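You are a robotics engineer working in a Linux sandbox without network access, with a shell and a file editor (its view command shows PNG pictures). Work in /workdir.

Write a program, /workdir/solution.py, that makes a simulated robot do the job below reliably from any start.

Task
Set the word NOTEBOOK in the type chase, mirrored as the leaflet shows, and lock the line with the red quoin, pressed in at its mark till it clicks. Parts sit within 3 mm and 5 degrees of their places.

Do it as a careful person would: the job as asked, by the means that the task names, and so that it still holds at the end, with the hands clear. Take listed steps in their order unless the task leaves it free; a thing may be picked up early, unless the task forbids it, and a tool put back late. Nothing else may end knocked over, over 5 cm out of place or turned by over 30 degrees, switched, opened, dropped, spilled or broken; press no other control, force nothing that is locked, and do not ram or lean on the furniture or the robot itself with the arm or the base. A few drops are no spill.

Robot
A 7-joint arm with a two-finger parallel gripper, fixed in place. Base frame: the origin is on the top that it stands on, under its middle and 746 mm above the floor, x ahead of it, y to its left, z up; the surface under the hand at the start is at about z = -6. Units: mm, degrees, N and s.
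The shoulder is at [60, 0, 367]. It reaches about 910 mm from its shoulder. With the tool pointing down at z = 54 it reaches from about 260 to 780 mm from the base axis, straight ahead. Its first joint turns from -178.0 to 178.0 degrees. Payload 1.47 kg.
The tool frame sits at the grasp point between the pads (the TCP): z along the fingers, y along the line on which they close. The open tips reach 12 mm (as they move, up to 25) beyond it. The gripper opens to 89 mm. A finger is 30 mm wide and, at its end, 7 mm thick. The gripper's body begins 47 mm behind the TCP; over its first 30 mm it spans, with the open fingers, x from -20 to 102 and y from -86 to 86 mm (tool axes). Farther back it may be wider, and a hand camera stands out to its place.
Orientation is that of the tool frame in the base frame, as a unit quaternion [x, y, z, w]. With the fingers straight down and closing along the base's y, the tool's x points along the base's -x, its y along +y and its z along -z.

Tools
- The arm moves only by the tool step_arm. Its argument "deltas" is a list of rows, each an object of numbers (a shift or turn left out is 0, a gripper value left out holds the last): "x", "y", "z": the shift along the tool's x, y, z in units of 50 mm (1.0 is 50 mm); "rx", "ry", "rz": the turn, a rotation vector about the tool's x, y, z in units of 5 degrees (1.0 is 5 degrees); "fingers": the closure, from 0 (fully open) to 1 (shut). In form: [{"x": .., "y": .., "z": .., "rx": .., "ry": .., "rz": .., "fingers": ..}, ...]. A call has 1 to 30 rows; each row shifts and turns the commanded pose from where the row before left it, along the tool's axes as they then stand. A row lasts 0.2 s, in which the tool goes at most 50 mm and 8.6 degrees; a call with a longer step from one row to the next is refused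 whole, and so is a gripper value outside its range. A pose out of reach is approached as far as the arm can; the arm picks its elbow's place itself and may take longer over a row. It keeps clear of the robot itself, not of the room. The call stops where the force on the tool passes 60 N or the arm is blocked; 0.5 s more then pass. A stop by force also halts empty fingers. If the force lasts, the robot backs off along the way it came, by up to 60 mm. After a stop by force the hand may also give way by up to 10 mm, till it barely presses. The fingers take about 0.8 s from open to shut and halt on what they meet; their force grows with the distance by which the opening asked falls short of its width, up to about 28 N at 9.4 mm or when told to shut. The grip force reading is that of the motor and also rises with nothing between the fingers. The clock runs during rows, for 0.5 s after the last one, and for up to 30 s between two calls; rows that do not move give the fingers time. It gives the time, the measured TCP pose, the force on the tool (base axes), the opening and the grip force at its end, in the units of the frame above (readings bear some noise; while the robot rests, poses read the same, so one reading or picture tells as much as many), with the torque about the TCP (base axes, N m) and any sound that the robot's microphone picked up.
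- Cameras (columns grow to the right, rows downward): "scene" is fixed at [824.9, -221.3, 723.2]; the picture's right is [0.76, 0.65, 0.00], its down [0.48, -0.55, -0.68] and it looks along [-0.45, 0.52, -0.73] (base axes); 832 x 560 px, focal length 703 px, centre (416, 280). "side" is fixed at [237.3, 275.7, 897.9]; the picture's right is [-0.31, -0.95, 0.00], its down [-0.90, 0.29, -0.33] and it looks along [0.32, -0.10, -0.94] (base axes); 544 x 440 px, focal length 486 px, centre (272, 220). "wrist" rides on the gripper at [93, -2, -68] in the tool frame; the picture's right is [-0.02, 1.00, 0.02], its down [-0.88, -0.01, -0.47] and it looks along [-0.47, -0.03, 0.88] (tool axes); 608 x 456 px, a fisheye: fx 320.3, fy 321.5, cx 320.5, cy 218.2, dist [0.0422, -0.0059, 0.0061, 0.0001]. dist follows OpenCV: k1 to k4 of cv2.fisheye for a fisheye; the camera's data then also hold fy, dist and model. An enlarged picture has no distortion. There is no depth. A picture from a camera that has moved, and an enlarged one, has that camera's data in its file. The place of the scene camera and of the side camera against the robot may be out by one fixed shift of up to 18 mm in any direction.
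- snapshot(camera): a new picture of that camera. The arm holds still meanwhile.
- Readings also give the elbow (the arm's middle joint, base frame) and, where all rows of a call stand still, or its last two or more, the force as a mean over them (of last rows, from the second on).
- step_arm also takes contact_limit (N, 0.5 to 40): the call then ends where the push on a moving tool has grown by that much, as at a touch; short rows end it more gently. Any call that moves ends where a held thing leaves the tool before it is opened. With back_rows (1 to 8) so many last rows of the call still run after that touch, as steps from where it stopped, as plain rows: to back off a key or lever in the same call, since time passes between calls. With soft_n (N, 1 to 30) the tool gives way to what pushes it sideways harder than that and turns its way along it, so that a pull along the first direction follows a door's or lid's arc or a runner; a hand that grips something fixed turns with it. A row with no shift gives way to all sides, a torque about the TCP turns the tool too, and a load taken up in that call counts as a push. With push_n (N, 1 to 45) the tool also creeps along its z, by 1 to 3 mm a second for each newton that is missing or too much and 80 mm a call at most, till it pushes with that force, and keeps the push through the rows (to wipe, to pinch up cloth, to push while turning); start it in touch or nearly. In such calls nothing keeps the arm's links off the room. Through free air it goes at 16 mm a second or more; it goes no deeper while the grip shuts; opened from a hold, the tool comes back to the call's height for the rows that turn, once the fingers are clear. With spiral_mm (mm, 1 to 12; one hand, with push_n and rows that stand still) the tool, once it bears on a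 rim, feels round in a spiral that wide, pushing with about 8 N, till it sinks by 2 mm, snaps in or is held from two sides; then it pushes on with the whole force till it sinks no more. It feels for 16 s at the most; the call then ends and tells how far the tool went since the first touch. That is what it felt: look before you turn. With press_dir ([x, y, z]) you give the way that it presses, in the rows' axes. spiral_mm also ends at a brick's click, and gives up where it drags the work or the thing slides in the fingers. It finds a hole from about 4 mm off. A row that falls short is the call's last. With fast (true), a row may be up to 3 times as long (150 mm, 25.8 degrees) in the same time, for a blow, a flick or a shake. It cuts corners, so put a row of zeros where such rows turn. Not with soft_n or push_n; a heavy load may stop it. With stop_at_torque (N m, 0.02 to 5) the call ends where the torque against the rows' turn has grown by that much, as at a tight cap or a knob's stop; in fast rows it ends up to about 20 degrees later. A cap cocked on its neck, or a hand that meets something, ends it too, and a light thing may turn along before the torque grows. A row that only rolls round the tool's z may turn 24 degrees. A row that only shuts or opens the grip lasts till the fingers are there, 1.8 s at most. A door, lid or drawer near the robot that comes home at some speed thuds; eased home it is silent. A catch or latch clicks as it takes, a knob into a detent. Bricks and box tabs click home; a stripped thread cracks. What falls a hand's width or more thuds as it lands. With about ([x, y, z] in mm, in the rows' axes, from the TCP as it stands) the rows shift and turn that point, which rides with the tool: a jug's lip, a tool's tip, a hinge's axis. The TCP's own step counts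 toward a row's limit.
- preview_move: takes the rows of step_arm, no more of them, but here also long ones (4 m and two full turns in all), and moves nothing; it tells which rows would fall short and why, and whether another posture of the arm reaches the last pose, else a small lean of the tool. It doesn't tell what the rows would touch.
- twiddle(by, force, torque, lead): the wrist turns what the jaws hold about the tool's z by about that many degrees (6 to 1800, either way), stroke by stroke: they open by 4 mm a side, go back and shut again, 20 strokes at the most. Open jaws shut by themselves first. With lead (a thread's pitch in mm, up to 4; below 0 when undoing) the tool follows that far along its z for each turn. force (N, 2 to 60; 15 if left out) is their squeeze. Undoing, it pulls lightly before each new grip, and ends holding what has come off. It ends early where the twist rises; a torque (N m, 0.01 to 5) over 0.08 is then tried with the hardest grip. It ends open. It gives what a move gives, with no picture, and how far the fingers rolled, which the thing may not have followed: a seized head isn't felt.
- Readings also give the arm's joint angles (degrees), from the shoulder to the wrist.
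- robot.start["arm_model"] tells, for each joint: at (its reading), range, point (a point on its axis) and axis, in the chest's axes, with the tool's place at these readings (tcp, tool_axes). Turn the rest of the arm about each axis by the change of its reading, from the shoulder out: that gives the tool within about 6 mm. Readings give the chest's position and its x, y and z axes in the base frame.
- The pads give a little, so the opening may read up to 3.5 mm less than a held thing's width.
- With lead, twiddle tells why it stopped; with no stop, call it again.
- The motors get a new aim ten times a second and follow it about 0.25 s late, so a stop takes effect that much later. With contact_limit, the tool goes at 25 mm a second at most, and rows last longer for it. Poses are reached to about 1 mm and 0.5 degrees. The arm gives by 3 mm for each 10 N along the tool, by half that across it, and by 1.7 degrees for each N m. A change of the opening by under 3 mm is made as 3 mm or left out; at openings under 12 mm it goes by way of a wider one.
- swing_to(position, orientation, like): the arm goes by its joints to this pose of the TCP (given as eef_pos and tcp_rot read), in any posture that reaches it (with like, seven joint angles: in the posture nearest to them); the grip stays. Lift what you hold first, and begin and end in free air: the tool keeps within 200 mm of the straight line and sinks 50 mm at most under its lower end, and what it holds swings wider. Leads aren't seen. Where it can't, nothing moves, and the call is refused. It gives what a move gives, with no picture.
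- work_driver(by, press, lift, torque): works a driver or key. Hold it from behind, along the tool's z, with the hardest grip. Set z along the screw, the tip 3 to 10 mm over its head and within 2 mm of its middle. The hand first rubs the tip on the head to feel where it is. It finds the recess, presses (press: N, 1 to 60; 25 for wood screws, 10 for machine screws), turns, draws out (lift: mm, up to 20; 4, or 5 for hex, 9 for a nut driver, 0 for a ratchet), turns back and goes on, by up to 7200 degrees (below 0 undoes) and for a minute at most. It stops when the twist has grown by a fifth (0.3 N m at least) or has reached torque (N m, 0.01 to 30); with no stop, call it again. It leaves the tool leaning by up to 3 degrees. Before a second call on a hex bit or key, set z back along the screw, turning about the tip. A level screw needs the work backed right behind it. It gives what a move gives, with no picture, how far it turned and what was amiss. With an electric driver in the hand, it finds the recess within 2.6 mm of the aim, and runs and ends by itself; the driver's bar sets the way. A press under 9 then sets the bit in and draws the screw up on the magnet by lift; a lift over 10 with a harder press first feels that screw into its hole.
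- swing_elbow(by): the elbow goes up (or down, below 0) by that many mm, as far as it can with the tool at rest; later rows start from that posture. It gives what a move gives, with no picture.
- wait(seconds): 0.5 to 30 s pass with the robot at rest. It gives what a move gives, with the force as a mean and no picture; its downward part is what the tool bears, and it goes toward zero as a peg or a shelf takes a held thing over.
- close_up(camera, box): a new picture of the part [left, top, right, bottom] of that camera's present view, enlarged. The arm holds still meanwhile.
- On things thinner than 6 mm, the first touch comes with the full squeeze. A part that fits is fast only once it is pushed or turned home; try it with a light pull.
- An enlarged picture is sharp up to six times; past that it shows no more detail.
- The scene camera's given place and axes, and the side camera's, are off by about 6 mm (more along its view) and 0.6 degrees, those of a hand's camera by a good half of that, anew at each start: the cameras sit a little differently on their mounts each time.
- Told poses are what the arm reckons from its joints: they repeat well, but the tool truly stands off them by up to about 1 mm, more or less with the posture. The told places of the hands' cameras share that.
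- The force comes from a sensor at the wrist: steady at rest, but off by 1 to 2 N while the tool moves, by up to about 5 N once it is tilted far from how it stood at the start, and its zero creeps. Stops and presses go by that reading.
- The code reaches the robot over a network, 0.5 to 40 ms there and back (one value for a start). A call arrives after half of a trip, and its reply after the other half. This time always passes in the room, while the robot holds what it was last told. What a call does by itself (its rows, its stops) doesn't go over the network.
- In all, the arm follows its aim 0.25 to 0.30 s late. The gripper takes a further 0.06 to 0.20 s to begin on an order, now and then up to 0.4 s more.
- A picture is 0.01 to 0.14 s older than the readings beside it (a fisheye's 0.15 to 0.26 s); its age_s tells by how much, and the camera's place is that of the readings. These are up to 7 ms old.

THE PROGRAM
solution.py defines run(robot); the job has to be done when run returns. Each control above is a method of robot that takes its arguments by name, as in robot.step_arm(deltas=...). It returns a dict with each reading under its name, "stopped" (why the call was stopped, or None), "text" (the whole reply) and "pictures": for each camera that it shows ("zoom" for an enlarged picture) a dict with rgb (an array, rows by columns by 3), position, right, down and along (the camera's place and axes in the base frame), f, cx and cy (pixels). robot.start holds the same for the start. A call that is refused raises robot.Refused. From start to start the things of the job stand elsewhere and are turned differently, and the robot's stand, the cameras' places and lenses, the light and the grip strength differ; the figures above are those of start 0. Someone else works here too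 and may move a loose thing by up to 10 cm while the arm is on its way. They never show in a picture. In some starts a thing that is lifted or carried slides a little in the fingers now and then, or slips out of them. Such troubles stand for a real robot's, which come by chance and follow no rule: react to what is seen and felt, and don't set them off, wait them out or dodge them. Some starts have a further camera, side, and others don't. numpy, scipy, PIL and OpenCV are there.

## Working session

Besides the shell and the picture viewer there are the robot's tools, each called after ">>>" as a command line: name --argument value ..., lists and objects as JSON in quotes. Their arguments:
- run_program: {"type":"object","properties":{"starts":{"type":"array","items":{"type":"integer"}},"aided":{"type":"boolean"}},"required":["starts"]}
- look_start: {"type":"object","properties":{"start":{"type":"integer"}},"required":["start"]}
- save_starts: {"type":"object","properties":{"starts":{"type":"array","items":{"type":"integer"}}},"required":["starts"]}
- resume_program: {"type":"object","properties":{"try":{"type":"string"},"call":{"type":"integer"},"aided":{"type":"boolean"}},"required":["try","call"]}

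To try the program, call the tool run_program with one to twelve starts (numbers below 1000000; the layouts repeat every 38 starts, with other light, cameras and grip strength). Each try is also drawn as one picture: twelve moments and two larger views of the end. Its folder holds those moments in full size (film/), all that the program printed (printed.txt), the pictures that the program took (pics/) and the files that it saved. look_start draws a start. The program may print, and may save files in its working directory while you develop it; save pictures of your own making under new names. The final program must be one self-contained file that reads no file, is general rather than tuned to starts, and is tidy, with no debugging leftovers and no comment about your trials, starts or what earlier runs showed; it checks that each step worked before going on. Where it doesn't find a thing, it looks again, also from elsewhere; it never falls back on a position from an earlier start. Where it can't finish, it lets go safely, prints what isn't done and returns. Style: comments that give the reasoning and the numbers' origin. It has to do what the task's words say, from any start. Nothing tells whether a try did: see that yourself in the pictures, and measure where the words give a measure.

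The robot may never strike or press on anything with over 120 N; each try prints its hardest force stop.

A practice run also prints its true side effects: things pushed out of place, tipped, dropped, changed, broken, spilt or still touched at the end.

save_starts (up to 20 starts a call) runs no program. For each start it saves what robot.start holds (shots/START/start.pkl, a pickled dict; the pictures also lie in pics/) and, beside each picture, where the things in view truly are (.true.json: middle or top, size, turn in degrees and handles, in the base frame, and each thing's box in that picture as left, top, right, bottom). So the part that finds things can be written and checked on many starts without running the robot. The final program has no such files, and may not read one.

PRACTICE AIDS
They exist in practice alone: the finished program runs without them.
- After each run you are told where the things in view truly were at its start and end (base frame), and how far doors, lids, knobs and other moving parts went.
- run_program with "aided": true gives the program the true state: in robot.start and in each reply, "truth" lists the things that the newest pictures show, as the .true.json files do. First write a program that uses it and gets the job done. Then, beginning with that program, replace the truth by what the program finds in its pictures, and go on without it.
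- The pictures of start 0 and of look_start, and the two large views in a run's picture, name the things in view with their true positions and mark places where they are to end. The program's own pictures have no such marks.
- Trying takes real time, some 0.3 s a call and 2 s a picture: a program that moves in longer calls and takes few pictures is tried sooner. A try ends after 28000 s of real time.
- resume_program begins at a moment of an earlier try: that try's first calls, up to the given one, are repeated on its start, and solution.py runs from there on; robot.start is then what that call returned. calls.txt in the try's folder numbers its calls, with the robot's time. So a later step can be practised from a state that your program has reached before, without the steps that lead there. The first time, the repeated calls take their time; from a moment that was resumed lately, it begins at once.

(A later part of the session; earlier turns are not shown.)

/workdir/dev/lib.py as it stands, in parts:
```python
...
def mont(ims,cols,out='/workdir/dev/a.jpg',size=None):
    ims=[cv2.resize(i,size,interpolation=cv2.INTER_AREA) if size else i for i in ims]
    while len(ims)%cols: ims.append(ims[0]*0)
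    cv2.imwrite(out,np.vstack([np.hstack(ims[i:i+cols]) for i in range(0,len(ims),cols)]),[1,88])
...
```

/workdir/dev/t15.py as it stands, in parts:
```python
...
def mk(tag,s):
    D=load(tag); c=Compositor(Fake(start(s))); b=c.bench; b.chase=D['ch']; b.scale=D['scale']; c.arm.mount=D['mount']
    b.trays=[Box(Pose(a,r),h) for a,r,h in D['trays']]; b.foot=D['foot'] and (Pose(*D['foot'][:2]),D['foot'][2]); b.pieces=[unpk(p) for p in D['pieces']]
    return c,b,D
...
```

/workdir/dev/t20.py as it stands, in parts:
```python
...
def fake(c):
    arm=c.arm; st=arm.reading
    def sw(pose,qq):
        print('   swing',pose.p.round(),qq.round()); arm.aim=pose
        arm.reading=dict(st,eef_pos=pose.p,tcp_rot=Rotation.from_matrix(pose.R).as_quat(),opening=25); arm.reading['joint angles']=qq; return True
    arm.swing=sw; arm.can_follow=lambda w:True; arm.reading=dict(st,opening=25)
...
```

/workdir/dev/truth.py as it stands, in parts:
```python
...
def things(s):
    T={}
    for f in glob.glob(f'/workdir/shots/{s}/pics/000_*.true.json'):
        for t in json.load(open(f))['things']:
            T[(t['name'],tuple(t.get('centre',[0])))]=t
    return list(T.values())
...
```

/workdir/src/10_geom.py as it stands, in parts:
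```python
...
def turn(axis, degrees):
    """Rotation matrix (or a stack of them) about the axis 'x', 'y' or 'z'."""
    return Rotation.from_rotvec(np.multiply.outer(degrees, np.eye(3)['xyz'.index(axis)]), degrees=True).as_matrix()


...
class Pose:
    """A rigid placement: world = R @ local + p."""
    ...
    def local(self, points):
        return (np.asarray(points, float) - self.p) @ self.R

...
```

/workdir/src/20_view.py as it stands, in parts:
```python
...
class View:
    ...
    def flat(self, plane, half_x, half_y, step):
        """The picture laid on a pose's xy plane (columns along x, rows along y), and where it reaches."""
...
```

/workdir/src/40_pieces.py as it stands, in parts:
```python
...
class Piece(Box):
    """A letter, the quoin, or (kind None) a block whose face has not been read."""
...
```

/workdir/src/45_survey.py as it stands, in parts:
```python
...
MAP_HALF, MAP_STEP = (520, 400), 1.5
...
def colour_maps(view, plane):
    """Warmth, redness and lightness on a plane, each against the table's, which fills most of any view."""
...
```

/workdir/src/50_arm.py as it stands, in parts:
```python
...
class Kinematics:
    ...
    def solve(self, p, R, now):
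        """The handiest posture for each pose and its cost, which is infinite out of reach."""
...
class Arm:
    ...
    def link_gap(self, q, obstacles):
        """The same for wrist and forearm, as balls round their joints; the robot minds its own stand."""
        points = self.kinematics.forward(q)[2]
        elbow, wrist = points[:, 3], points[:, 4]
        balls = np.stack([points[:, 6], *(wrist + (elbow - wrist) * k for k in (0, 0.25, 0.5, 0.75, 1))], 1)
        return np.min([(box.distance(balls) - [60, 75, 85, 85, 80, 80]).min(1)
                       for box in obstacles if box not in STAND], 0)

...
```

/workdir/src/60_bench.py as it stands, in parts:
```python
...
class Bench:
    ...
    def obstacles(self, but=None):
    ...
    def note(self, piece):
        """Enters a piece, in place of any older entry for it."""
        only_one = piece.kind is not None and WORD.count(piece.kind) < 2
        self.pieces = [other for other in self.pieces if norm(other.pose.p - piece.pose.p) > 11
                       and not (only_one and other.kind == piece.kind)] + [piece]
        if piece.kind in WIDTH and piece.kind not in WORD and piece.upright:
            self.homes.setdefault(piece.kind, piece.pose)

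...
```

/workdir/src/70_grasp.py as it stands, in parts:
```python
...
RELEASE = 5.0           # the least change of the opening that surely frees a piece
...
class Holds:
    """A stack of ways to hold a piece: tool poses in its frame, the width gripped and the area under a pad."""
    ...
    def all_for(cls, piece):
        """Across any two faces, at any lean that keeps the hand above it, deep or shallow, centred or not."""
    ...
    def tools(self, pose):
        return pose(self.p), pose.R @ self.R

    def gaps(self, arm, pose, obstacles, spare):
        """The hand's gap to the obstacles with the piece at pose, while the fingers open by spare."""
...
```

```bash
cd /workdir && cat dev/debug.py dev/lib.py dev/sm.py dev/t21.py dev/t20.py dev/t15.py; ls runs | tail -20
```

```text
# ---- development wrapper
import pickle,time,traceback,os
_run=run
def run(robot):
    global find_again,best_fit,plan_grasps
    np.set_printoptions(precision=1,suppress=True,linewidth=200)
    log=open('log.txt','w'); N=[0]; PICS={}; EV=[]; t0=time.time(); S={}
    def L(*a): print(*a,file=log,flush=True)
    def loc(p):
        b=S.get('c') and S['c'].bench
        return b.chase.local(p) if b and b.chase else np.array(p)
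    def pcs(p): return p and f"{p.kind} at {loc(p.pose.p)} yaw {(p.pose.yaw-S['c'].bench.chase.yaw+180)%360-180:.1f} tilt {np.degrees(np.arccos(np.clip(p.pose.R[2,2],-1,1))):.0f}"
    def tr(p):
        T=[t for t in S.get('truth') or [] if 'centre' in t]
        if not T or not p: return ''
        t=min(T,key=lambda t:norm(p.bulk.pose.p-t['centre']))
        return f"TRUE {t['name'].split()[1]} err {loc(p.bulk.pose.p)-loc(t['centre'])} tilt {t.get('tilt')}"
    def pk(p): return p and (p.kind,p.pose.p,p.pose.R,p.scale,p.half)
    class W:
        def __getattr__(s,n):
            f=getattr(robot,n)
            if n in ('start','Refused'): return f
            def g(**k):
                N[0]+=1
                try: r=f(**k)
                except robot.Refused as e: L(f'  #{N[0]}',n,'REFUSED',e,k.get('like') and (np.round(k['like']),loc(k['position']))); raise
                if n=='close_up':
                    p=dict(r['pictures']['zoom']); p['rgb']=cv2.imencode('.jpg',p['rgb'],[1,96,cv2.IMWRITE_JPEG_SAMPLING_FACTOR,cv2.IMWRITE_JPEG_SAMPLING_FACTOR_444])[1]; PICS[N[0]]=p; S['pic']=N[0]; L(f'  #{N[0]} pic'); S['truth']=p['truth']=r.get('truth')
                elif n=='preview_move':
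                    if 'fall short' in r['text']: L(f'  #{N[0]}',r['text'][:300])
                else:
                    o={a:b for a,b in k.items() if a not in('deltas','like','orientation','position','seconds')}
                    snd=[l for l in r['text'].split('\n') if any(w in l.lower() for w in ('sound','click','thud','heard','microph'))]
                    L(f"  #{N[0]} {n[:5]} t{r['time_s']:.0f} {loc(r['eef_pos'])} F{loc(r['wrist_force'])-loc([0,0,0])} o{r['opening']} g{r['grip_force']}",o or '',r['stopped'] or '',snd or '',np.round(r['joint angles']) if n=='swing_to' else '')
                return r
            return g
    def wrap(cls,name,post=None):
        f=getattr(cls,name)
        def g(s,*a,**k):
            L('>',name,*[pcs(x) if isinstance(x,Piece) else loc(x.p) if isinstance(x,Pose) else loc(x) if isinstance(x,np.ndarray) else x for x in a if not isinstance(x,(list,View))])
            try: r=f(s,*a,**k)
            except Trouble as e: L('! TROUBLE in',name,repr(e)); raise
            if post: L('<',name,post(s,r))
            return r
        setattr(cls,name,g)
    i0=Compositor.__init__
    def init(s,r): i0(s,r); S['c']=s
    Compositor.__init__=init
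    for n in ('pick','put_down','insert','press_quoin','let_go','proofread','check_spares'): wrap(Compositor,n)
    m0=Compositor.measure_load
    def ml(s):
        a=s.arm.load.pose; r=m0(s); b=s.arm.load.pose; L('= load',b.p,'shift',b.p-a.p,'turn',round(a.angle_to(b),1)); return r
    Compositor.measure_load=ml
    wrap(Bench,'inspect',lambda s,r:pcs(r)); wrap(Bench,'survey',lambda s,r:([p.kind for p in s.pieces],[(loc(b.pose.p),b.half) for b in s.strangers+s.trays],s.foot and (loc(s.foot[0].p),s.foot[1])))
    wrap(Bench,'find_chase',lambda s,r:(s.chase.p,round(s.chase.yaw,2),round(s.scale,4),s.arm.mount))
    fa,bf,pg=find_again,best_fit,plan_grasps
    def best_fit(g,v,**k):
        r=bf(g,v,**k)
        if not k: L('= fit',len(g),len(v),round(r[0],2),pcs(r[1]),tr(r[1]))
        return r
    def find_again(p,v,fr,a,b):
        r=fa(p,v,fr,a,b); L('= again',S['pic'],round(r[0],2),pcs(r[1]),'d',r[1] and loc(r[1].pose.p)-loc(p.pose.p),tr(r[1]))
        EV.append((S['pic'],pk(p),pk(r[1]),r[0],fr,a,b,[(x.pose.p,x.pose.R,x.half) for x in v.screens])); return r
    def plan_grasps(b,p,goals,sk):
        t=time.process_time(); r=pg(b,p,goals,sk)
        for g in r[:1]:
            h=g.hold.inverse(); L('= plan',len(r),'cost',round(g.cost,2),'direct' if g.goal else 'table','piece in tool',h.p,'area',Holds(p,g.hold.p[None],g.hold.R[None]).area,'open',round(g.opening,1),'lean',round(np.degrees(np.arccos(min(1,-(g.square.R@g.hold.R)[2,2])))),'skew',abs(sk),'cpu',round(time.process_time()-t,1))
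        return r
    try: _run(W())
    finally:
        b=S['c'].bench
        if b.chase: pickle.dump(dict(pics=PICS,ev=EV,chase=(b.chase.p,b.chase.R),scale=b.scale,mount=b.arm.mount,pieces=[pk(p) for p in b.pieces],trays=[(x.pose.p,x.pose.R,x.half) for x in b.trays],foot=b.foot and (b.foot[0].p,b.foot[0].R,b.foot[1])),open('data.pkl','wb'))
        L('real',round(time.time()-t0),'cpu',round(time.process_time()))
import glob,pickle,json,sys,os,time
for _f in sorted(glob.glob('/workdir/src/*.py')): exec(compile(open(_f).read(),_f,'exec'))
np.set_printoptions(precision=2,suppress=True,linewidth=170)
from truth import things,start
def bgr(a,g=1): return np.ascontiguousarray(np.clip(255*(np.maximum(a,0)/255)**g,0,255).astype(np.uint8)[:,:,::-1])
def mont(ims,cols,out='/workdir/dev/a.jpg',size=None):
    ims=[cv2.resize(i,size,interpolation=cv2.INTER_AREA) if size else i for i in ims]
    while len(ims)%cols: ims.append(ims[0]*0)
    cv2.imwrite(out,np.vstack([np.hstack(ims[i:i+cols]) for i in range(0,len(ims),cols)]),[1,88])
def txt(im,s,y=12,c=(0,0,255),sc=0.45): cv2.putText(im,str(s),(2,y),0,sc,c,1,cv2.LINE_AA); return im
def data(s):
    D=pickle.load(open(sorted(glob.glob(f'/workdir/runs/0[01][09]_start{s}/data.pkl'))[-1],'rb')); D['ch']=Pose(*D['chase']); return D
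SS=[1,2,3,4,6,13,14,20,26,28,32,33]
def draw(v,pc,size=180,rad=28,c=None,col=(0,0,255)):
    c=pc.pose.p if c is None else c
    r=rad*v.px_per_mm(c); k=size/(2*r); o=v.project(c)-r
    im=cv2.warpAffine(cv2.GaussianBlur(bgr(v.rgb),(0,0),max(0.3,0.4/k)),np.array([[k,0,-o[0]*k],[0,k,-o[1]*k]]),(size,size))
    if pc is not None:
        if not isinstance(pc,Piece): pc=Piece(None,pc.pose,1,pc.half)
        P,A,N=pc.edges(); sh=(N@unit(pc.pose.local(v.pose.p))).max(1)>0; P=pc.pose(P[sh])
        if pc.kind in WIDTH and pc.facing(v)>0: P=np.vstack([P,pc.face(glyph_outline(pc.kind)[0]*pc.scale)])
        for x in (v.project(P)-o)*k:
            x=np.round(x).astype(int)
            if 0<=x.min() and x.max()<size: im[x[1],x[0]]=col
    return im
def pviews(D,i): return [View(p,D['mount']) for t,p in D['views'] if isinstance(t,int) and t==i]
def sub(f,a,b,n=1):
    f=glob.glob(f'/workdir/src/{f}*')[0]; s=open(f).read(); assert a in s,(f,a); open(f,'w').write(s.replace(a,b,n))
class Fake:
    class Refused(Exception): pass
    def __init__(s,st): s.start=st
def truth_piece(t,sc):
    k=QUOIN if 'quoin' in t['name'] else t['name'][7].upper()
    return k,t
def rund(tag): return sorted(glob.glob(f'/workdir/runs/*{tag}'))[-1]
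def load(tag):
    D=pickle.load(open(rund(tag)+'/data.pkl','rb')); D['ch']=Pose(*D['chase']); return D
def pic(D,n): return View(dict(D['pics'][n],rgb=cv2.imdecode(D['pics'][n]['rgb'],1)),D['mount'])
def unpk(p): return p and Piece(p[0],Pose(p[1],p[2]),p[3],p[4])
def evview(D,e):
    v=pic(D,e[0]); v.screens=[Box(Pose(a,b),c) for a,b,c in e[7]]; return v
from lib import *
import re
for tag in sys.argv[1:]:
  for d in sorted(glob.glob(f'/workdir/runs/{tag}*')):
    t=open(d+'/log.txt').read()
    plans=re.findall(r'> pick (\w+).*tilt (\d+)\n= plan \d+ cost ([\d.]+) (\w).*area \[([\d.]+)\] open \S+ lean (\d+) skew (\d+)',t)
    F=max(norm(np.array(f.split(),float)) for f in re.findall(r' F\[([^\]]*)\]',t))
    ag=[float(a) for a in re.findall(r'= again \d+ (\S+)',t)]
    sh=[(round(norm(np.array(a.split(),float)),1),float(b)) for a,b in re.findall(r'shift \[([^\]]*)\] turn (\S+)',t)]
    print(d[14:],t.strip().split('\n')[-1],'Fmax %.0f'%F,'minfit',sorted(ag)[:2],'slips',[f'{a}/{b}' for a,b in sh if a>1.5 or b>2],'|',' '.join(f"{'?' if k=='None' else k[0]}{'' if ti=='0' else '_'+ti}{'>' if g=='d' else '.'}{le if int(le)>25 else ''}{'s'+sk if sk!='0' else ''}" for k,ti,c,g,a,le,sk in plans),re.findall(r"(\S+)\s+(?:stopped[^\[]*)?\['heard: ([^']*)",t),'REF',t.count('REFUSED'))
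from t20 import *
for s in list(range(43))+[44,51,76,77,78,1001,1002]:
    st=start(s); c=Compositor(Fake(st)); arm=c.arm; b=c.bench; n=[]
    arm.swing=lambda p,q:n.append(1) or True; arm.close_up=lambda *a:True
    under=np.array([420,150,0.]); ok=b.look(under,300,[under+450*UP])
    if not ok or len(n)>1: print(s,ok,len(n),st['eef_pos'],st['joint angles'],arm.hand_gap(arm.tool.p[None],arm.tool.R[None],b.airspace()))
from t15 import *
def fake(c):
    arm=c.arm; st=arm.reading
    def sw(pose,qq):
        print('   swing',pose.p.round(),qq.round()); arm.aim=pose
        arm.reading=dict(st,eef_pos=pose.p,tcp_rot=Rotation.from_matrix(pose.R).as_quat(),opening=25); arm.reading['joint angles']=qq; return True
    arm.swing=sw; arm.can_follow=lambda w:True; arm.reading=dict(st,opening=25)
if __name__=='__main__':
    c,b,D=mk('015_start35',35); fake(c); b.hover_upright(b.chase([0,0,70]))
    p=Piece('E',b.chase@Pose([-256.2,24.1,-10.3],turn('z',-1.3)),b.scale); b.note(p); b.note(Piece('K',b.chase@Pose([-211.6,36.5,-10.1],turn('z',-3.2)),b.scale))
    g,w=c.approach(p,c.places(3)); t=g.square@g.hold; print(g.cost,g.goal,w,t.R,c.arm.way_up(t.shifted(6*UP),UP,45,STAND,14,p.at(g.hold.inverse())))
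from lib import *
def mk(tag,s):
    D=load(tag); c=Compositor(Fake(start(s))); b=c.bench; b.chase=D['ch']; b.scale=D['scale']; c.arm.mount=D['mount']
    b.trays=[Box(Pose(a,r),h) for a,r,h in D['trays']]; b.foot=D['foot'] and (Pose(*D['foot'][:2]),D['foot'][2]); b.pieces=[unpk(p) for p in D['pieces']]
    return c,b,D
def show(c,p,goals):
    b=c.bench; t0=time.process_time(); G=plan_grasps(b,p,goals,0)
    if not G: print(p.kind,'none'); return
    g=G[0]; h=g.hold.inverse(); lean=lambda R:round(np.degrees(np.arccos(min(1,-R[2,2]))))
    print(p.kind,p.pose.R[2].round(1),len(G),'cost',round(g.cost,2),bool(g.goal),'area',Holds(p,g.hold.p[None],g.hold.R[None]).area,'open',round(g.opening,1),'lean',lean(g.square.R@g.hold.R),round(time.process_time()-t0,1),end=' | ')
    if g.goal: print(); return
    c.arm.reading=dict(c.arm.reading,opening=20)
    t0=time.process_time(); R=plan_rests(b,p.at(h)); q=p.at(R[0]@h); print(len(R),b.ground.local(q.pose.p).round(),'lean',lean(R[0].R),'tilt',round(q.pose.angle_to(q.levelled().pose)),q.levelled().pose.R[2].round(),round(time.process_time()-t0,1))
if __name__=='__main__':
    c,b,D=mk('012_start6',6); b.pieces=[]
    for k in ('E','T','B','O',QUOIN):
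        for R in (turn('x',90),turn('y',90),turn('x',180)):
            p=Piece(k,Pose(),b.scale); p=p.at(b.ground@Pose([0,-170,abs(R[2])@p.half],turn('z',40)@R)); show(c,p,c.places(PARTS.index(k)))
014_start14
014_start21
014_start28
014_start32
015_start1
015_start14
015_start15
015_start26
015_start28
015_start35
016_start116
016_start122
016_start124
016_start125
016_start126
016_start136
016_start145
016_start148
016_start151
016_start35
```

```bash
cd /workdir/dev && python t21.py; grep -n "< survey\|TROUBLE\|< find_chase" ../runs/016_start124/log.txt | cut -c1-700 | head -12
```

```text
5 None 0 [461.6, -40.8, 310.0] [82.4, 61.2, -111.3, 127.2, 54.8, 87.8, 130.2] [30.]
9 True 2 [191.1, -470.7, 344.3] [-73.0, 3.0, -1.4, 110.6, 0.1, 66.4, 105.5] [30.]
11 None 0 [531.7, -54.8, 248.6] [-82.3, 43.3, 87.6, 119.6, -48.0, 67.3, -152.5] [30.]
14 True 2 [114.4, -473.6, 266.5] [-80.6, 5.2, -2.9, 121.2, 0.3, 53.5, 96.3] [30.]
22 None 0 [518.0, 127.8, 243.0] [-58.7, 36.7, 83.5, 120.4, -42.5, 62.4, -134.2] [30.]
44 None 0 [517.0, 134.7, 254.6] [-58.8, 35.8, 84.7, 119.6, -40.7, 63.4, -134.3] [30.]
78 None 0 [495.7, -18.3, 329.7] [-91.7, 42.5, 106.1, 120.6, -41.6, 77.7, -149.5] [30.]
26:< find_chase (array([457. , 207.6,  34.9]), np.float64(-3.13), np.float64(1.0684), array([-3.5,  3.6,  0.8, -0.3, -0.1,  0.1]))
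600:< survey (['quoin', 'O', 'T', 'E', 'K', 'N', 'L', 'O', 'B', 'A', 'D', 'P', 'O'], [(array([410.8, 283.9, -21.8]), array([16., 16., 13.])), (array([410. , 317. , -21.8]), array([16., 16., 13.])), (array([-214.9, -386.1,  -21.8]), array([16., 16., 13.])), (array([-182.9, -386.8,  -21.8]), array([16., 16., 13.])), (array([  69.4, -387.9,  -21.8]), array([16., 16., 13.])), (array([-276.9, -395.6,  -21.8]), array([16., 16., 13.])), (array([-111.9, -395.7,  -21.8]), array([16., 16., 13.])), (array([ -22.4, -388.1,  -21.8]), array([16., 16., 13.])), (array([ -77.5, -387.9,  -21.8]), array([16., 16., 13.])), (array([ 168.2, -388.4,  -21.8]), array([16., 16., 13.])), (array([  27.6, -388.2,  -21.8
602:! TROUBLE in pick OutOfReach('no way to grip N')
1106:< survey (['quoin', 'O', 'T', 'E', 'K', 'L', 'O', 'B', 'A', 'D', 'P', 'O', 'N'], [(array([-132.1, -396.2,  -21.8]), array([16., 16., 13.])), (array([-298.5, -385.7,  -21.8]), array([16., 16., 13.])), (array([-207.1, -386.1,  -21.8]), array([16., 16., 13.])), (array([ -95.3, -380.8,  -21.8]), array([16., 16., 13.])), (array([-162.2, -385.1,  -21.8]), array([16., 16., 13.])), (array([-262.6, -386. ,  -21.8]), array([16., 16., 13.])), (array([ -23.1, -387.3,  -21.8]), array([16., 16., 13.])), (array([ 200.9, -387.3,  -21.8]), array([16., 16., 13.])), (array([ 104.4, -387.4,  -21.8]), array([16., 16., 13.])), (array([ 252.8, -387.5,  -21.8]), array([16., 16., 13.])), (array([ -60.6, -381. ,
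1108:! TROUBLE in pick OutOfReach('no way to grip N')
1454:< survey (['quoin', 'O', 'T', 'E', 'K', 'L', 'O', 'B', 'A', 'D', 'P', 'O', 'N'], [(array([-132.5, -395.7,  -21.8]), array([16., 16., 13.])), (array([-277.2, -395.5,  -21.8]), array([16., 16., 13.])), (array([ -99.8, -395.9,  -21.8]), array([16., 16., 13.])), (array([-237.4, -396.3,  -21.8]), array([16., 16., 13.])), (array([ -12.4, -389.4,  -21.8]), array([16., 16., 13.])), (array([ 138.8, -389.9,  -21.8]), array([16., 16., 13.])), (array([ 258.6, -390.1,  -21.8]), array([16., 16., 13.])), (array([  94.3, -390. ,  -21.8]), array([16., 16., 13.])), (array([ 200.9, -390.2,  -21.8]), array([16., 16., 13.])), (array([ -55.8, -389.9,  -21.8]), array([16., 16., 13.])), (array([-200.8, -396. ,
1456:! TROUBLE in pick OutOfReach('no way to grip N')
1944:< survey (['quoin', 'O', 'T', 'E', 'K', 'L', 'O', 'B', 'A', 'D', 'P', 'O', 'N'], [(array([409.6, 284.5, -21.8]), array([16., 16., 13.])), (array([-123.2, -396. ,  -21.8]), array([16., 16., 13.])), (array([-267.6, -395.9,  -21.8]), array([16., 16., 13.])), (array([-155. , -382.9,  -21.8]), array([16., 16., 13.])), (array([-311.5, -389.4,  -21.8]), array([16., 16., 13.])), (array([-201. , -389.7,  -21.8]), array([16., 16., 13.])), (array([ 368.6, -390.5,  -21.8]), array([16., 16., 13.])), (array([ 184.7, -384.3,  -21.8]), array([16., 16., 13.])), (array([ 219.2, -390.5,  -21.8]), array([16., 16., 13.])), (array([ 424.2, -390.4,  -21.8]), array([16., 16., 13.])), (array([ 270.5, -390.3,  -
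1946:! TROUBLE in pick OutOfReach('no way to grip N')
2315:< survey (['quoin', 'O', 'T', 'E', 'K', 'L', 'O', 'B', 'A', 'D', 'P', 'O', 'N'], [(array([414.5, 286.1, -21.8]), array([16., 16., 13.])), (array([419.9, 317.6, -21.8]), array([16., 16., 13.])), (array([443.9, 291.2, -21.8]), array([16., 16., 13.])), (array([-134.3, -395.7,  -21.8]), array([16., 16., 13.])), (array([-279.8, -395.7,  -21.8]), array([16., 16., 13.])), (array([-101. , -395.9,  -21.8]), array([16., 16., 13.])), (array([ 119.9, -385. ,  -21.8]), array([16., 16., 13.])), (array([ 191.8, -384.9,  -21.8]), array([16., 16., 13.])), (array([ -32.8, -385.2,  -21.8]), array([16., 16., 13.])), (array([-240.4, -396.5,  -21.8]), array([16., 16., 13.])), (array([  75.4, -379. ,  -21.8])
2317:! TROUBLE in pick OutOfReach('no way to grip N')
2734:< survey (['quoin', 'O', 'T', 'E', 'K', 'L', 'O', 'B', 'A', 'D', 'P', 'O', 'N'], [(array([-217. , -381.5,  -21.8]), array([16., 16., 13.])), (array([ -58.7, -381.6,  -21.8]), array([16., 16., 13.])), (array([-116. , -396.1,  -21.8]), array([16., 16., 13.])), (array([-264.5, -395.9,  -21.8]), array([16., 16., 13.])), (array([  31.4, -389.1,  -21.8]), array([16., 16., 13.])), (array([-169.6, -382.1,  -21.8]), array([16., 16., 13.])), (array([  74.7, -383.2,  -21.8]), array([16., 16., 13.])), (array([  -6.4, -389.2,  -21.8]), array([16., 16., 13.])), (array([ 161.5, -388.9,  -21.8]), array([16., 16., 13.])), (array([ 285.9, -389.2,  -21.8]), array([16., 16., 13.])), (array([-436.5, -396.5,
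```

```bash
cd /workdir && ls runs/016_start124 runs/016_start124/film | head -40; cat src/30_chase.py
```

```text
runs/016_start124:
calls.txt
data.pkl
film
film.png
log.txt
pics
printed.txt
solution.py

runs/016_start124/film:
00_0s.png
01_108s.png
02_268s.png
03_518s.png
04_889s.png
05_1357s.png
06_2055s.png
07_2669s.png
08_3281s.png
09_3828s.png
10_4705s.png
11_5624s.png
# ------------------------------------------------------------------ the chase

# The chase's frame: origin in the middle of the rails' top, x toward the end where the line
# begins, y away from the label. Lengths are measured in calibrated close-ups and given for the
# size at which the type is 60 pt (21.2 mm); chase, type and quoin share one scale factor.
FRAME = (88.5, 20.0)                    # half length and half width over the rails
CHANNEL = (76.5, 11.0)                  # the same between the walls
CHANNEL_DEPTH = 11.0
PLATE = (110.0, 45.0)
PLATE_DEPTH, TABLE_DEPTH = 22.4, 32.6   # under the rails' top
LABEL = (-50.0, 50.0, -40.0, -26.0, -22.15)
MARK = (-75.5, -61.5, -18.95, -13.95, 0.35)


def spot_chase(view, around, half):
    """Best match (score, pose) of a dark plate with a pale label between two wooden trays."""
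    step, radius = 4.0, 190
    rgb, seen = view.flat(Pose([*around[:2], 5.0]), half + radius, half + radius, step)
    layers = [np.where(seen, c, np.median(c)).astype(np.float32) for c in (lightness(rgb), warmth(rgb))]
    X, Y = np.meshgrid(ticks(radius, step), ticks(radius, step))
    n = len(X) // 2
    best = (-1.0, None)
    for yaw in range(0, 360, 6):
        x, y, _ = np.moveaxis(np.dstack([X, Y, 0 * X]) @ turn('z', yaw), -1, 0)
        plate = (abs(x) < PLATE[0]) & (abs(y) < PLATE[1])
        rails = (abs(x) < FRAME[0] + 6) & (abs(y) < FRAME[1] + 4)       # they mirror the room: any shade
        label = (abs(x) < LABEL[1]) & (y > LABEL[2]) & (y < LABEL[3])
        trays = (abs(x) > 135) & (abs(y) < 60)
        score = (correlate(layers[0], 1.5 * label - plate, (abs(x) < 135) & (abs(y) < 75) & ~rails) * 0.7
                 + correlate(layers[1], 1.0 * trays, (abs(x) < 175) & (abs(y) < 75)) * 0.3)
        _, top, _, (col, row) = cv2.minMaxLoc(score * seen[n:-n, n:-n])
        if top > best[0]:
            grid = ticks(half + radius, step)[n:]
            best = (top, Pose([around[0] + grid[col], around[1] + grid[row], 5.0 + PLATE_DEPTH], turn('z', yaw)))
    return best


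def correlate(image, pattern, window, floor=0.03):
    """Normalised correlation inside a window; contrast under floor counts as none."""
    window = (window / window.sum()).astype(np.float32)
    pattern = pattern - (pattern * window).sum()
    pattern = (pattern * window / np.sqrt((pattern ** 2 * window).sum())).astype(np.float32)
    image = image - image.mean()
    mean, square = (cv2.matchTemplate(i, window, cv2.TM_CCORR) for i in (image, image ** 2))
    return cv2.matchTemplate(image, pattern, cv2.TM_CCORR) / np.sqrt(np.maximum(square - mean ** 2, 0) + floor ** 2)


def chase_outlines():
    """The chase's sharpest outlines, each with the cue that is higher inside it."""
    def bright(rgb):
        return rgb.mean(-1) / 100

    def red(rgb):
        return (rgb[..., 0] - rgb[..., 1]) / 100

    return [(*outline(-FRAME[0], FRAME[0], -FRAME[1], FRAME[1], 0, 5), bright),
            (*outline(*LABEL, 4), bright), (*outline(*MARK, 2), red)]


def snap_chase(view, chase):
    """Pulls a rough pose onto the outlines in one picture, by a search over shift, turn and size."""
    parts = chase_outlines()
    cues = [cv2.GaussianBlur(cue(view.rgb), (0, 0), 1.0) for _, _, cue in parts]
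    shifts = np.array(list(itertools.product(ticks(15, 1.5), ticks(15, 1.5), [0]))) @ chase.R.T
    best = (-np.inf, None, None)
    for yaw, scale in itertools.product(ticks(5, 1), 1 + ticks(0.12, 0.02)):
        pose = chase.nudged([0, 0, 0, 0, 0, yaw])
        score = 0
        for (points, along, _), cue in zip(parts, cues):
            inner, outer = (sample(cue, view.project(pose(points * scale + side * np.cross(along, UP)) + shifts[:, None]))
                            for side in (-1.5, 1.5))
            score = score + np.clip(inner - outer, -0.5, 0.5).mean(1)
        if score.max() > best[0]:
            best = (score.max(), pose.shifted(shifts[score.argmax()]), scale)
    return best[1:]


def finger_outline(opening):
    """The fingertips' ends and backs as the wrist camera sees them, in the tool's frame, with their directions."""
    ends = [(15, side * (opening / 2 + y), 23.6) for side in BOTH for y in np.linspace(3, 6, 10)]
    backs = [(15, side * (opening / 2 + 6.8), z) for side in BOTH for z in np.linspace(10, 20, 10)]
    return np.array(ends + backs), np.repeat([[0.0, 1.0, 0.0], UP], 20, 0)


def fit_chase(views, rough, fingers=None):
    """Chase pose, its scale and the wrist camera's mount error, from views at differing wrist turns.

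    Also gives the share of the outlines that the pictures bear out within 0.4 mm. With fingers
    (a view of them, the tool's pose, the opening), the height of rough counts as felt by touch.
    """
    parts = chase_outlines()
    model = np.vstack([points for points, _, _ in parts])

    def edges(view, pose, scale, reach):
        found = [find_edges(view, pose(points * scale), along @ pose.R.T, reach, cue) for points, along, cue in parts]
        return [np.concatenate(column) for column in zip(*found)]

    def placed(x):
        return rough.nudged([*x[6:9], 0, 0, x[9]]), 1 + x[10]

    def camera(i, x):
        return views[i].told.nudged(x[:6] + x[11 + 6 * i:17 + 6 * i])

    def residuals(x):
        pose, scale = placed(x)
        misses = [misfit(view, pose(model * scale), *edge, 0.06, camera(i, x)) for i, (view, edge) in enumerate(zip(views, found))]
        if tips:
            misses.append(misfit(fingers[0], *tips, 0.06, fingers[0].told.nudged(x[:6])))
        return np.concatenate(misses)

    # Unknowns: mount (told to be off by about 3 mm and 0.3 degrees), chase x, y, z, yaw and
    # scale, and for each view the little by which the arm stands off its told pose.
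    spread = np.r_[3, 3, 3, 0.3, 0.3, 0.3, 30, 30, 0.1 if fingers else 6, 10, 0.06, np.tile([0.2] * 3 + [0.04] * 3, len(views))]
    x, tips = np.zeros(len(spread)), None
    found = [edges(view, *snap_chase(view, rough), 2.5) for view in views]
    for reach in (None, 2.5, 1.5, 1.0, 1.0):
        if reach:
            found = [edges(view, *placed(x), reach) for view in views]
        if reach and fingers:
            view, tool, opening = fingers
            points, along = finger_outline(opening)
            view.pose = view.told.nudged(x[:6])
            tips = (tool(points), *find_edges(view, tool(points), along @ tool.R.T, reach))
        for _ in range(2):
            x = robust_step(residuals, x, 0 * x, spread, 0.4 * (reach or 4))
        for i, view in enumerate(views):
            view.pose = camera(i, x)
    return *placed(x), x[:6], (abs(residuals(x)) < 0.4).sum() / (len(model) * len(views))
```

View /workdir/runs/016_start124/film/00_0s.png

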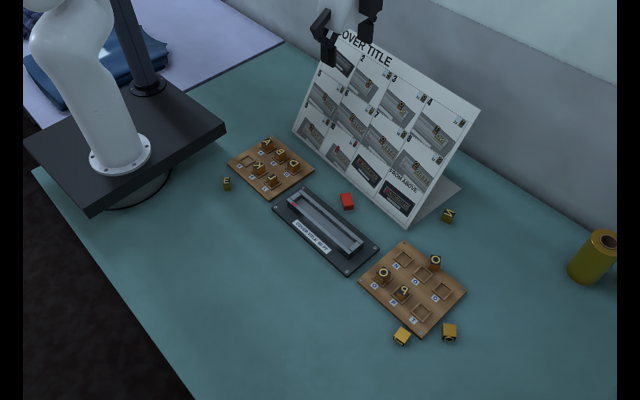

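```bash
cd /workdir/dev && grep -n "< inspect\|> inspect" ../runs/016_start124/log.txt | head -70 | paste - - | cut -c1-200; sed -n 600p ../runs/016_start124/log.txt | sed 's/array//g' | rev | cut -c1-500 | rev
```

```text
54:> inspect [-14.4  80.6 -21.8] True	62:< inspect quoin at [-16.3  86.2 -25.8] yaw -118.2 tilt 90
63:> inspect [320.8   4.3 -21.8] False	76:< inspect O at [320.6   4.2 -24.4] yaw -24.6 tilt 90
77:> inspect [268.4 -62.6 -21.8] False	90:< inspect T at [268.5 -62.1 -26.4] yaw 179.8 tilt 90
91:> inspect [-229.3  -76.9  -21.8] False	99:< inspect E at [-235.4  -78.5  -23.2] yaw -130.5 tilt 0
100:> inspect [-208.8   -2.1  -13.8] False	108:< inspect K at [-214.7   -2.   -12.8] yaw -0.3 tilt 0
109:> inspect [163.8 207.9 -21.8] False	121:< inspect N at [163.3 212.  -22.9] yaw 104.6 tilt 0
122:> inspect [-162.2   -3.3  -13.8] False	130:< inspect L at [-167.    -1.6  -13.1] yaw 0.2 tilt 0
131:> inspect [211.6  90.5 -15.3] False	139:< inspect O at [217.2  92.8 -12.8] yaw -145.5 tilt 0
140:> inspect [-207.8   61.4  -13.8] False	149:< inspect B at [-214.9   62.3  -13.2] yaw 0.1 tilt 0
150:> inspect [-253.8   61.1  -13.8] False	158:< inspect A at [-262.9   62.4  -14.8] yaw 0.3 tilt 0
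159:> inspect [-214.9 -386.1  -21.8] False	177:< inspect None
178:> inspect [-159.9   58.9  -13.8] False	186:< inspect D at [-166.8   62.2  -14.9] yaw 0.2 tilt 0
187:> inspect [-182.9 -386.8  -21.8] False	203:< inspect None
204:> inspect [  69.4 -387.9  -21.8] False	220:< inspect None
221:> inspect [-276.9 -395.6  -21.8] False	238:< inspect None
239:> inspect [-111.9 -395.7  -21.8] False	255:< inspect None
256:> inspect [ -22.4 -388.1  -21.8] False	272:< inspect None
273:> inspect [210.6  -3.5 -13.8] False	281:< inspect P at [217.   -2.6 -12.8] yaw 11.6 tilt 0
282:> inspect [ -77.5 -387.9  -21.8] False	298:< inspect None
299:> inspect [ 168.2 -388.4  -21.8] False	315:< inspect None
316:> inspect [  27.6 -388.2  -21.8] False	332:< inspect None
333:> inspect [ 112.8 -387.8  -21.8] False	349:< inspect None
350:> inspect [ 301.7 -388.9  -21.8] False	366:< inspect None
367:> inspect [ 345.5 -388.3  -21.8] False	383:< inspect None
384:> inspect [158.   -1.  -13.8] False	392:< inspect O at [167.   -2.3 -13.2] yaw 180.0 tilt 0
393:> inspect [-140.8 -395.6  -21.8] False	409:< inspect None
410:> inspect [ 237.9 -388.3  -21.8] False	426:< inspect None
427:> inspect [-327.3 -396.7  -21.8] False	443:< inspect None
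444:> inspect [-385.7 -394.8  -21.8] False	460:< inspect None
461:> inspect [ 274.1 -389.2  -21.8] False	477:< inspect None
478:> inspect [-245.9 -396.9  -21.8] False	496:< inspect None
497:> inspect [-474.3 -396.8  -21.8] False	513:< inspect None
514:> inspect [ 139.4 -388.7  -21.8] False	530:< inspect None
531:> inspect [ 202.4 -388.   -21.8] False	547:< inspect None
548:> inspect [-432.1 -397.2  -21.8] False	565:< inspect Nonebash: rev: command not found
bash: rev: command not found
```

```bash
cd /workdir/dev && cat > t22.py <<'E'
from t20 import *
c,b,D=mk('016_start124',10)
print('foot',b.chase.local(b.foot[0].p),b.foot[0].yaw-b.chase.yaw,b.foot[1])
ns=sorted(D['pics']); print(ns[:20])
for t in D['pics'][ns[0]]['truth']: print(t)
ims=[]
for n in ns[6:14]:
    v=pic(D,n); w,r,l=np.nan_to_num(colour_maps(v,b.ground))
    rgb,seen=v.flat(b.ground,*MAP_HALF,MAP_STEP); im=bgr(rgb*seen[...,None],0.7); im[w>0.2]=(255,0,255)
    ims.append(im[::-1])
mont(ims,4,size=(347,267))
E
python t22.py | cut -c1-330
```

```text
foot [-79.86 137.41 -34.83] -4.000000000000001 204.75
[3, 7, 10, 13, 16, 19, 27, 30, 33, 36, 39, 42, 45, 48, 51, 54, 57, 60, 63, 66]
{'name': 'letter n type', 'centre': [631.0, 410.0, 12.0], 'size': [18.0, 23.0, 25.0], 'yaw': 101.0, 'tilt': 0, 'foot_top_z': [0.0, 25.0]}
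{'name': 'letter o type', 'centre': [679.0, 288.0, 22.0], 'size': [20.0, 23.0, 25.0], 'yaw': 31.0, 'tilt': 0, 'foot_top_z': [10.0, 35.0]}
{'name': 'letter t type', 'centre': [721.0, 130.0, 8.0], 'size': [16.0, 23.0, 25.0], 'yaw': 101.0, 'tilt': 90, 'foot_top_z': [0.0, 16.0]}
{'name': 'letter e type', 'centre': [217.0, 142.0, 12.0], 'size': [15.0, 23.0, 25.0], 'yaw': -133.0, 'tilt': 0, 'foot_top_z': [0.0, 25.0]}
{'name': 'letter b type', 'centre': [246.0, 281.0, 22.0], 'size': [17.0, 23.0, 25.0], 'yaw': -3.0, 'tilt': 0, 'foot_top_z': [10.0, 35.0]}
{'name': 'letter o type', 'centre': [778.0, 194.0, 10.0], 'size': [20.0, 23.0, 25.0], 'yaw': 126.0, 'tilt': 90, 'foot_top_z': [0.0, 20.0]}
{'name': 'letter o type', 'centre': [623.0, 196.0, 22.0], 'size': [20.0, 23.0, 25.0], 'yaw': -3.0, 'tilt': 0, 'foot_top_z': [10.0, 35.0]}
{'name': 'letter k type', 'centre': [242.0, 218.0, 22.0], 'size': [19.0, 23.0, 25.0], 'yaw': -3.0, 'tilt': 0, 'foot_top_z': [10.0, 35.0]}
{'name': 'locking quoin', 'centre': [445.0, 295.0, 8.0], 'size': [17.0, 22.0, 38.0], 'yaw': 145.0, 'tilt': 90, 'foot_top_z': [0.0, 17.0]}
{'name': 'letter p type', 'centre': [673.0, 193.0, 22.0], 'size': [14.0, 21.0, 24.0], 'yaw': 9.0, 'tilt': 0, 'foot_top_z': [10.0, 34.0]}
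{'name': 'letter l type', 'centre': [290.0, 215.0, 22.0], 'size': [13.0, 20.0, 24.0], 'yaw': -3.0, 'tilt': 0, 'foot_top_z': [10.0, 34.0]}
{'name': 'letter d type', 'centre': [293.0, 279.0, 21.0], 'size': [21.0, 22.0, 23.0], 'yaw': -3.0, 'tilt': 0, 'foot_top_z': [10.0, 33.0]}
{'name': 'leaflet', 'centre': [399.0, 438.0, 126.0], 'size': [400.0, 183.0, 253.0], 'yaw': -7.0, 'tilt': 0, 'foot_top_z': [0.0, 252.0]}
```

View /workdir/dev/a.jpg

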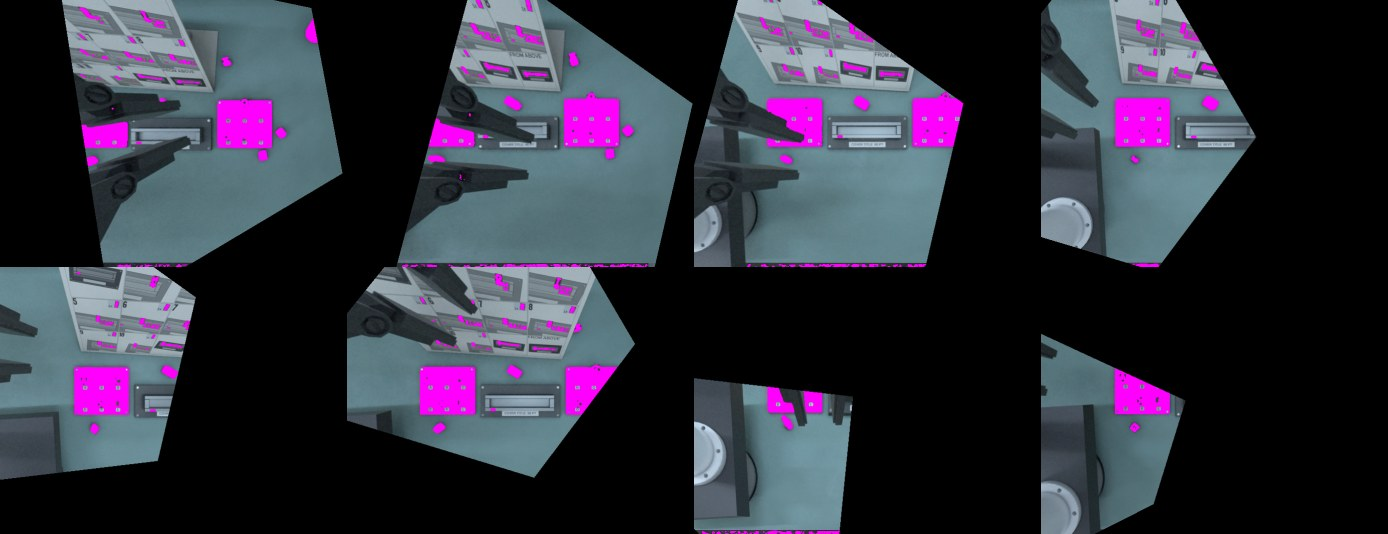

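```bash
cd /workdir/dev && sed -n 596,604p ../runs/016_start124/log.txt | cut -c1-200; cat > t23.py <<'E'
from t20 import *
c,b,D=mk('016_start124',10); fake(c)
p=Piece('N',b.chase@Pose([163.3,212,-23.3],turn('z',104.6)),b.scale); b.note(p)
arm=c.arm; obst=b.obstacles(but=p)
holds=Holds.all_for(p); g=holds.gaps(arm,p.pose,obst,RELEASE); ok=g>0.9; print(len(g),ok.sum())
h=holds[ok]; P,R=h.tools(p.pose)
u=np.unique(R.round(3).reshape(-1,9),axis=0,return_index=True)[1]
q,cost=arm.kinematics.solve(P[u],R[u],arm.joints); lg=arm.link_gap(q,obst)
for i,k in enumerate(u): print((b.chase.R.T@R[k])[:,2],(b.chase.R.T@R[k])[:,0],q[i].round(),cost[i].round(1),lg[i].round())
E
python t23.py
```

```text
  #430 wait t573 [  33.5 -461.    77.2] F[-0.2 -0.3  0.2] o20.5 g0.1    
  #431 pic
= fit 0 4 0.0 None 
< inspect None
< survey (['quoin', 'O', 'T', 'E', 'K', 'N', 'L', 'O', 'B', 'A', 'D', 'P', 'O'], [(array([410.8, 283.9, -21.8]), array([16., 16., 13.])), (array([410. , 317. , -21.8]), array([16., 16., 13.])), (array
> pick N at [163.3 212.  -22.9] yaw 104.6 tilt 0
! TROUBLE in pick OutOfReach('no way to grip N')
> let_go
> proofread
69812 1608
[-0.62 -0.16 -0.77] [-0.74 -0.19  0.64] [  30.   96.    5.    5.    8.  104. -159.] inf 12.0
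[-0.68 -0.18 -0.71] [-0.68 -0.18  0.71] [  29.   95.    6.    6.    8.  108. -158.] inf 16.0
[-0.74 -0.19 -0.64] [-0.62 -0.16  0.77] [  29.   96.    8.    6.    9.  110. -158.] inf 17.0
[-0.79 -0.21 -0.57] [-0.56 -0.14  0.82] [  28.   96.    9.    7.    9.  112. -157.] inf 18.0
[-0.84 -0.22 -0.5 ] [-0.48 -0.13  0.87] [  27.   96.   11.    7.    9.  114. -156.] inf 20.0
[-0.88 -0.23 -0.42] [-0.41 -0.11  0.91] [  27.   97.   12.    6.   10.  117. -155.] inf 22.0
[-0.91 -0.24 -0.34] [-0.33 -0.09  0.94] [  26.   98.   13.    6.   11.  119. -153.] inf 27.0
[-0.68 -0.18 -0.71] [ 0.68  0.18 -0.71] [ 29.  96.   6.   6.   8. 106.  22.] inf 15.0
[-0.62 -0.16 -0.77] [ 0.74  0.19 -0.64] [ 30.  96.   5.   5.   7. 103.  21.] inf 12.0
[-0.56 -0.14 -0.82] [ 0.79  0.21 -0.57] [ 30.  96.   4.   5.   7. 100.  21.] inf 9.0
[-0.48 -0.13 -0.87] [ 0.84  0.22 -0.5 ] [31. 96.  4.  5.  6. 98. 21.] inf 7.0
[-0.41 -0.11 -0.91] [ 0.88  0.23 -0.42] [32. 96.  3.  4.  6. 95. 21.] inf 3.0
[-0.33 -0.09 -0.94] [ 0.91  0.24 -0.34] [32. 97.  2.  4.  5. 93. 21.] inf -2.0
```

>>> save_starts --starts '[2000,2001,2002,2003,2004,2005,2006,2007,2008,2009,2010,2011,2012,2013,2014,2015,2016,2017,2018,2019]'

```text
shots/2000: start.pkl, pics/000_scene.true.json, pics/000_wrist.true.json, pics/000_side.true.json
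shots/2001: start.pkl, pics/000_scene.true.json, pics/000_wrist.true.json, pics/000_side.true.json
shots/2002: start.pkl, pics/000_scene.true.json, pics/000_wrist.true.json, pics/000_side.true.json
shots/2003: start.pkl, pics/000_scene.true.json, pics/000_wrist.true.json, pics/000_side.true.json
shots/2004: start.pkl, pics/000_scene.true.json, pics/000_wrist.true.json, pics/000_side.true.json
shots/2005: start.pkl, pics/000_scene.true.json, pics/000_wrist.true.json, pics/000_side.true.json
shots/2006: start.pkl, pics/000_scene.true.json, pics/000_wrist.true.json, pics/000_side.true.json
shots/2007: start.pkl, pics/000_scene.true.json, pics/000_wrist.true.json, pics/000_side.true.json
shots/2008: start.pkl, pics/000_scene.true.json, pics/000_wrist.true.json, pics/000_side.true.json
shots/2009: start.pkl, pics/000_scene.true.json, pics/000_wrist.true.json, pics/000_side.true.json
shots/2010: start.pkl, pics/000_scene.true.json, pics/000_wrist.true.json, pics/000_side.true.json
shots/2011: start.pkl, pics/000_scene.true.json, pics/000_wrist.true.json, pics/000_side.true.json
shots/2012: start.pkl, pics/000_scene.true.json, pics/000_wrist.true.json, pics/000_side.true.json
shots/2013: start.pkl, pics/000_scene.true.json, pics/000_wrist.true.json, pics/000_side.true.json
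shots/2014: start.pkl, pics/000_scene.true.json, pics/000_wrist.true.json, pics/000_side.true.json
shots/2015: start.pkl, pics/000_scene.true.json, pics/000_wrist.true.json, pics/000_side.true.json
shots/2016: start.pkl, pics/000_scene.true.json, pics/000_wrist.true.json, pics/000_side.true.json
shots/2017: start.pkl, pics/000_scene.true.json, pics/000_wrist.true.json, pics/000_side.true.json
shots/2018: start.pkl, pics/000_scene.true.json, pics/000_wrist.true.json, pics/000_side.true.json
shots/2019: start.pkl, pics/000_scene.true.json, pics/000_wrist.true.json, pics/000_side.true.json
```

>>> save_starts --starts '[2020,2021,2022,2023,2024,2025,2026,2027,2028,2029,2030,2031,2032,2033,2034,2035,2036,2037,124,122]'

```text
shots/2020: start.pkl, pics/000_scene.true.json, pics/000_wrist.true.json, pics/000_side.true.json
shots/2021: start.pkl, pics/000_scene.true.json, pics/000_wrist.true.json, pics/000_side.true.json
shots/2022: start.pkl, pics/000_scene.true.json, pics/000_wrist.true.json, pics/000_side.true.json
shots/2023: start.pkl, pics/000_scene.true.json, pics/000_wrist.true.json, pics/000_side.true.json
shots/2024: start.pkl, pics/000_scene.true.json, pics/000_wrist.true.json, pics/000_side.true.json
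shots/2025: start.pkl, pics/000_scene.true.json, pics/000_wrist.true.json, pics/000_side.true.json
shots/2026: start.pkl, pics/000_scene.true.json, pics/000_wrist.true.json, pics/000_side.true.json
shots/2027: start.pkl, pics/000_scene.true.json, pics/000_wrist.true.json, pics/000_side.true.json
shots/2028: start.pkl, pics/000_scene.true.json, pics/000_wrist.true.json, pics/000_side.true.json
shots/2029: start.pkl, pics/000_scene.true.json, pics/000_wrist.true.json, pics/000_side.true.json
shots/2030: start.pkl, pics/000_scene.true.json, pics/000_wrist.true.json, pics/000_side.true.json
shots/2031: start.pkl, pics/000_scene.true.json, pics/000_wrist.true.json, pics/000_side.true.json
shots/2032: start.pkl, pics/000_scene.true.json, pics/000_wrist.true.json, pics/000_side.true.json
shots/2033: start.pkl, pics/000_scene.true.json, pics/000_wrist.true.json, pics/000_side.true.json
shots/2034: start.pkl, pics/000_scene.true.json, pics/000_wrist.true.json, pics/000_side.true.json
shots/2035: start.pkl, pics/000_scene.true.json, pics/000_wrist.true.json, pics/000_side.true.json
shots/2036: start.pkl, pics/000_scene.true.json, pics/000_wrist.true.json, pics/000_side.true.json
shots/2037: start.pkl, pics/000_scene.true.json, pics/000_wrist.true.json, pics/000_side.true.json
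shots/124: start.pkl, pics/000_scene.true.json, pics/000_wrist.true.json, pics/000_side.true.json
shots/122: start.pkl, pics/000_scene.true.json, pics/000_wrist.true.json, pics/000_side.true.json
```

```bash
cd /workdir/dev && cat truth.py; python - <<'E'
from lib import *
for t in things(124): print(t)
E
```

```text
import json,pickle,glob
import numpy as np
def things(s):
    T={}
    for f in glob.glob(f'/workdir/shots/{s}/pics/000_*.true.json'):
        for t in json.load(open(f))['things']:
            T[(t['name'],tuple(t.get('centre',[0])))]=t
    return list(T.values())
def start(s): return pickle.load(open(f'/workdir/shots/{s}/start.pkl','rb'))
{'name': 'letter n type', 'centre': [631.0, 410.0, 12.0], 'size': [18.0, 23.0, 25.0], 'yaw': 101.0, 'tilt': 0, 'foot_top_z': [0.0, 25.0], 'box': [585, 292, 606, 315]}
{'name': 'letter o type', 'centre': [679.0, 288.0, 22.0], 'size': [20.0, 23.0, 25.0], 'yaw': 31.0, 'tilt': 0, 'foot_top_z': [10.0, 35.0], 'box': [567, 356, 585, 380]}
{'name': 'letter t type', 'centre': [721.0, 130.0, 8.0], 'size': [16.0, 23.0, 25.0], 'yaw': 101.0, 'tilt': 90, 'foot_top_z': [0.0, 16.0], 'box': [518, 457, 544, 486]}
{'name': 'letter e type', 'centre': [217.0, 142.0, 12.0], 'size': [15.0, 23.0, 25.0], 'yaw': -133.0, 'tilt': 0, 'foot_top_z': [0.0, 25.0], 'box': [280, 248, 292, 268]}
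{'name': 'letter b type', 'centre': [246.0, 281.0, 22.0], 'size': [17.0, 23.0, 25.0], 'yaw': -3.0, 'tilt': 0, 'foot_top_z': [10.0, 35.0], 'box': [352, 207, 369, 227]}
{'name': 'letter o type', 'centre': [778.0, 194.0, 10.0], 'size': [20.0, 23.0, 25.0], 'yaw': 126.0, 'tilt': 90, 'foot_top_z': [0.0, 20.0], 'box': [586, 452, 608, 478]}
{'name': 'letter o type', 'centre': [623.0, 196.0, 22.0], 'size': [20.0, 23.0, 25.0], 'yaw': -3.0, 'tilt': 0, 'foot_top_z': [10.0, 35.0], 'box': [493, 373, 516, 399]}
{'name': 'letter k type', 'centre': [242.0, 218.0, 22.0], 'size': [19.0, 23.0, 25.0], 'yaw': -3.0, 'tilt': 0, 'foot_top_z': [10.0, 35.0], 'box': [321, 226, 340, 247]}
{'name': 'locking quoin', 'centre': [445.0, 295.0, 8.0], 'size': [17.0, 22.0, 38.0], 'yaw': 145.0, 'tilt': 90, 'foot_top_z': [0.0, 17.0], 'box': [444, 269, 464, 295]}
{'name': 'leaflet', 'centre': [399.0, 438.0, 126.0], 'size': [400.0, 183.0, 253.0], 'yaw': -7.0, 'tilt': 0, 'foot_top_z': [0.0, 252.0], 'box': [376, 41, 642, 323]}
{'name': 'letter d type', 'centre': [293.0, 279.0, 21.0], 'size': [21.0, 22.0, 23.0], 'yaw': -3.0, 'tilt': 0, 'foot_top_z': [10.0, 33.0], 'box': [370, 222, 389, 243]}
{'name': 'letter l type', 'centre': [290.0, 215.0, 22.0], 'size': [13.0, 20.0, 24.0], 'yaw': -3.0, 'tilt': 0, 'foot_top_z': [10.0, 34.0], 'box': [341, 243, 357, 263]}
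{'name': 'letter a type', 'centre': [198.0, 284.0, 21.0], 'size': [20.0, 22.0, 23.0], 'yaw': -3.0, 'tilt': 0, 'foot_top_z': [10.0, 33.0], 'box': [334, 193, 352, 213]}
```

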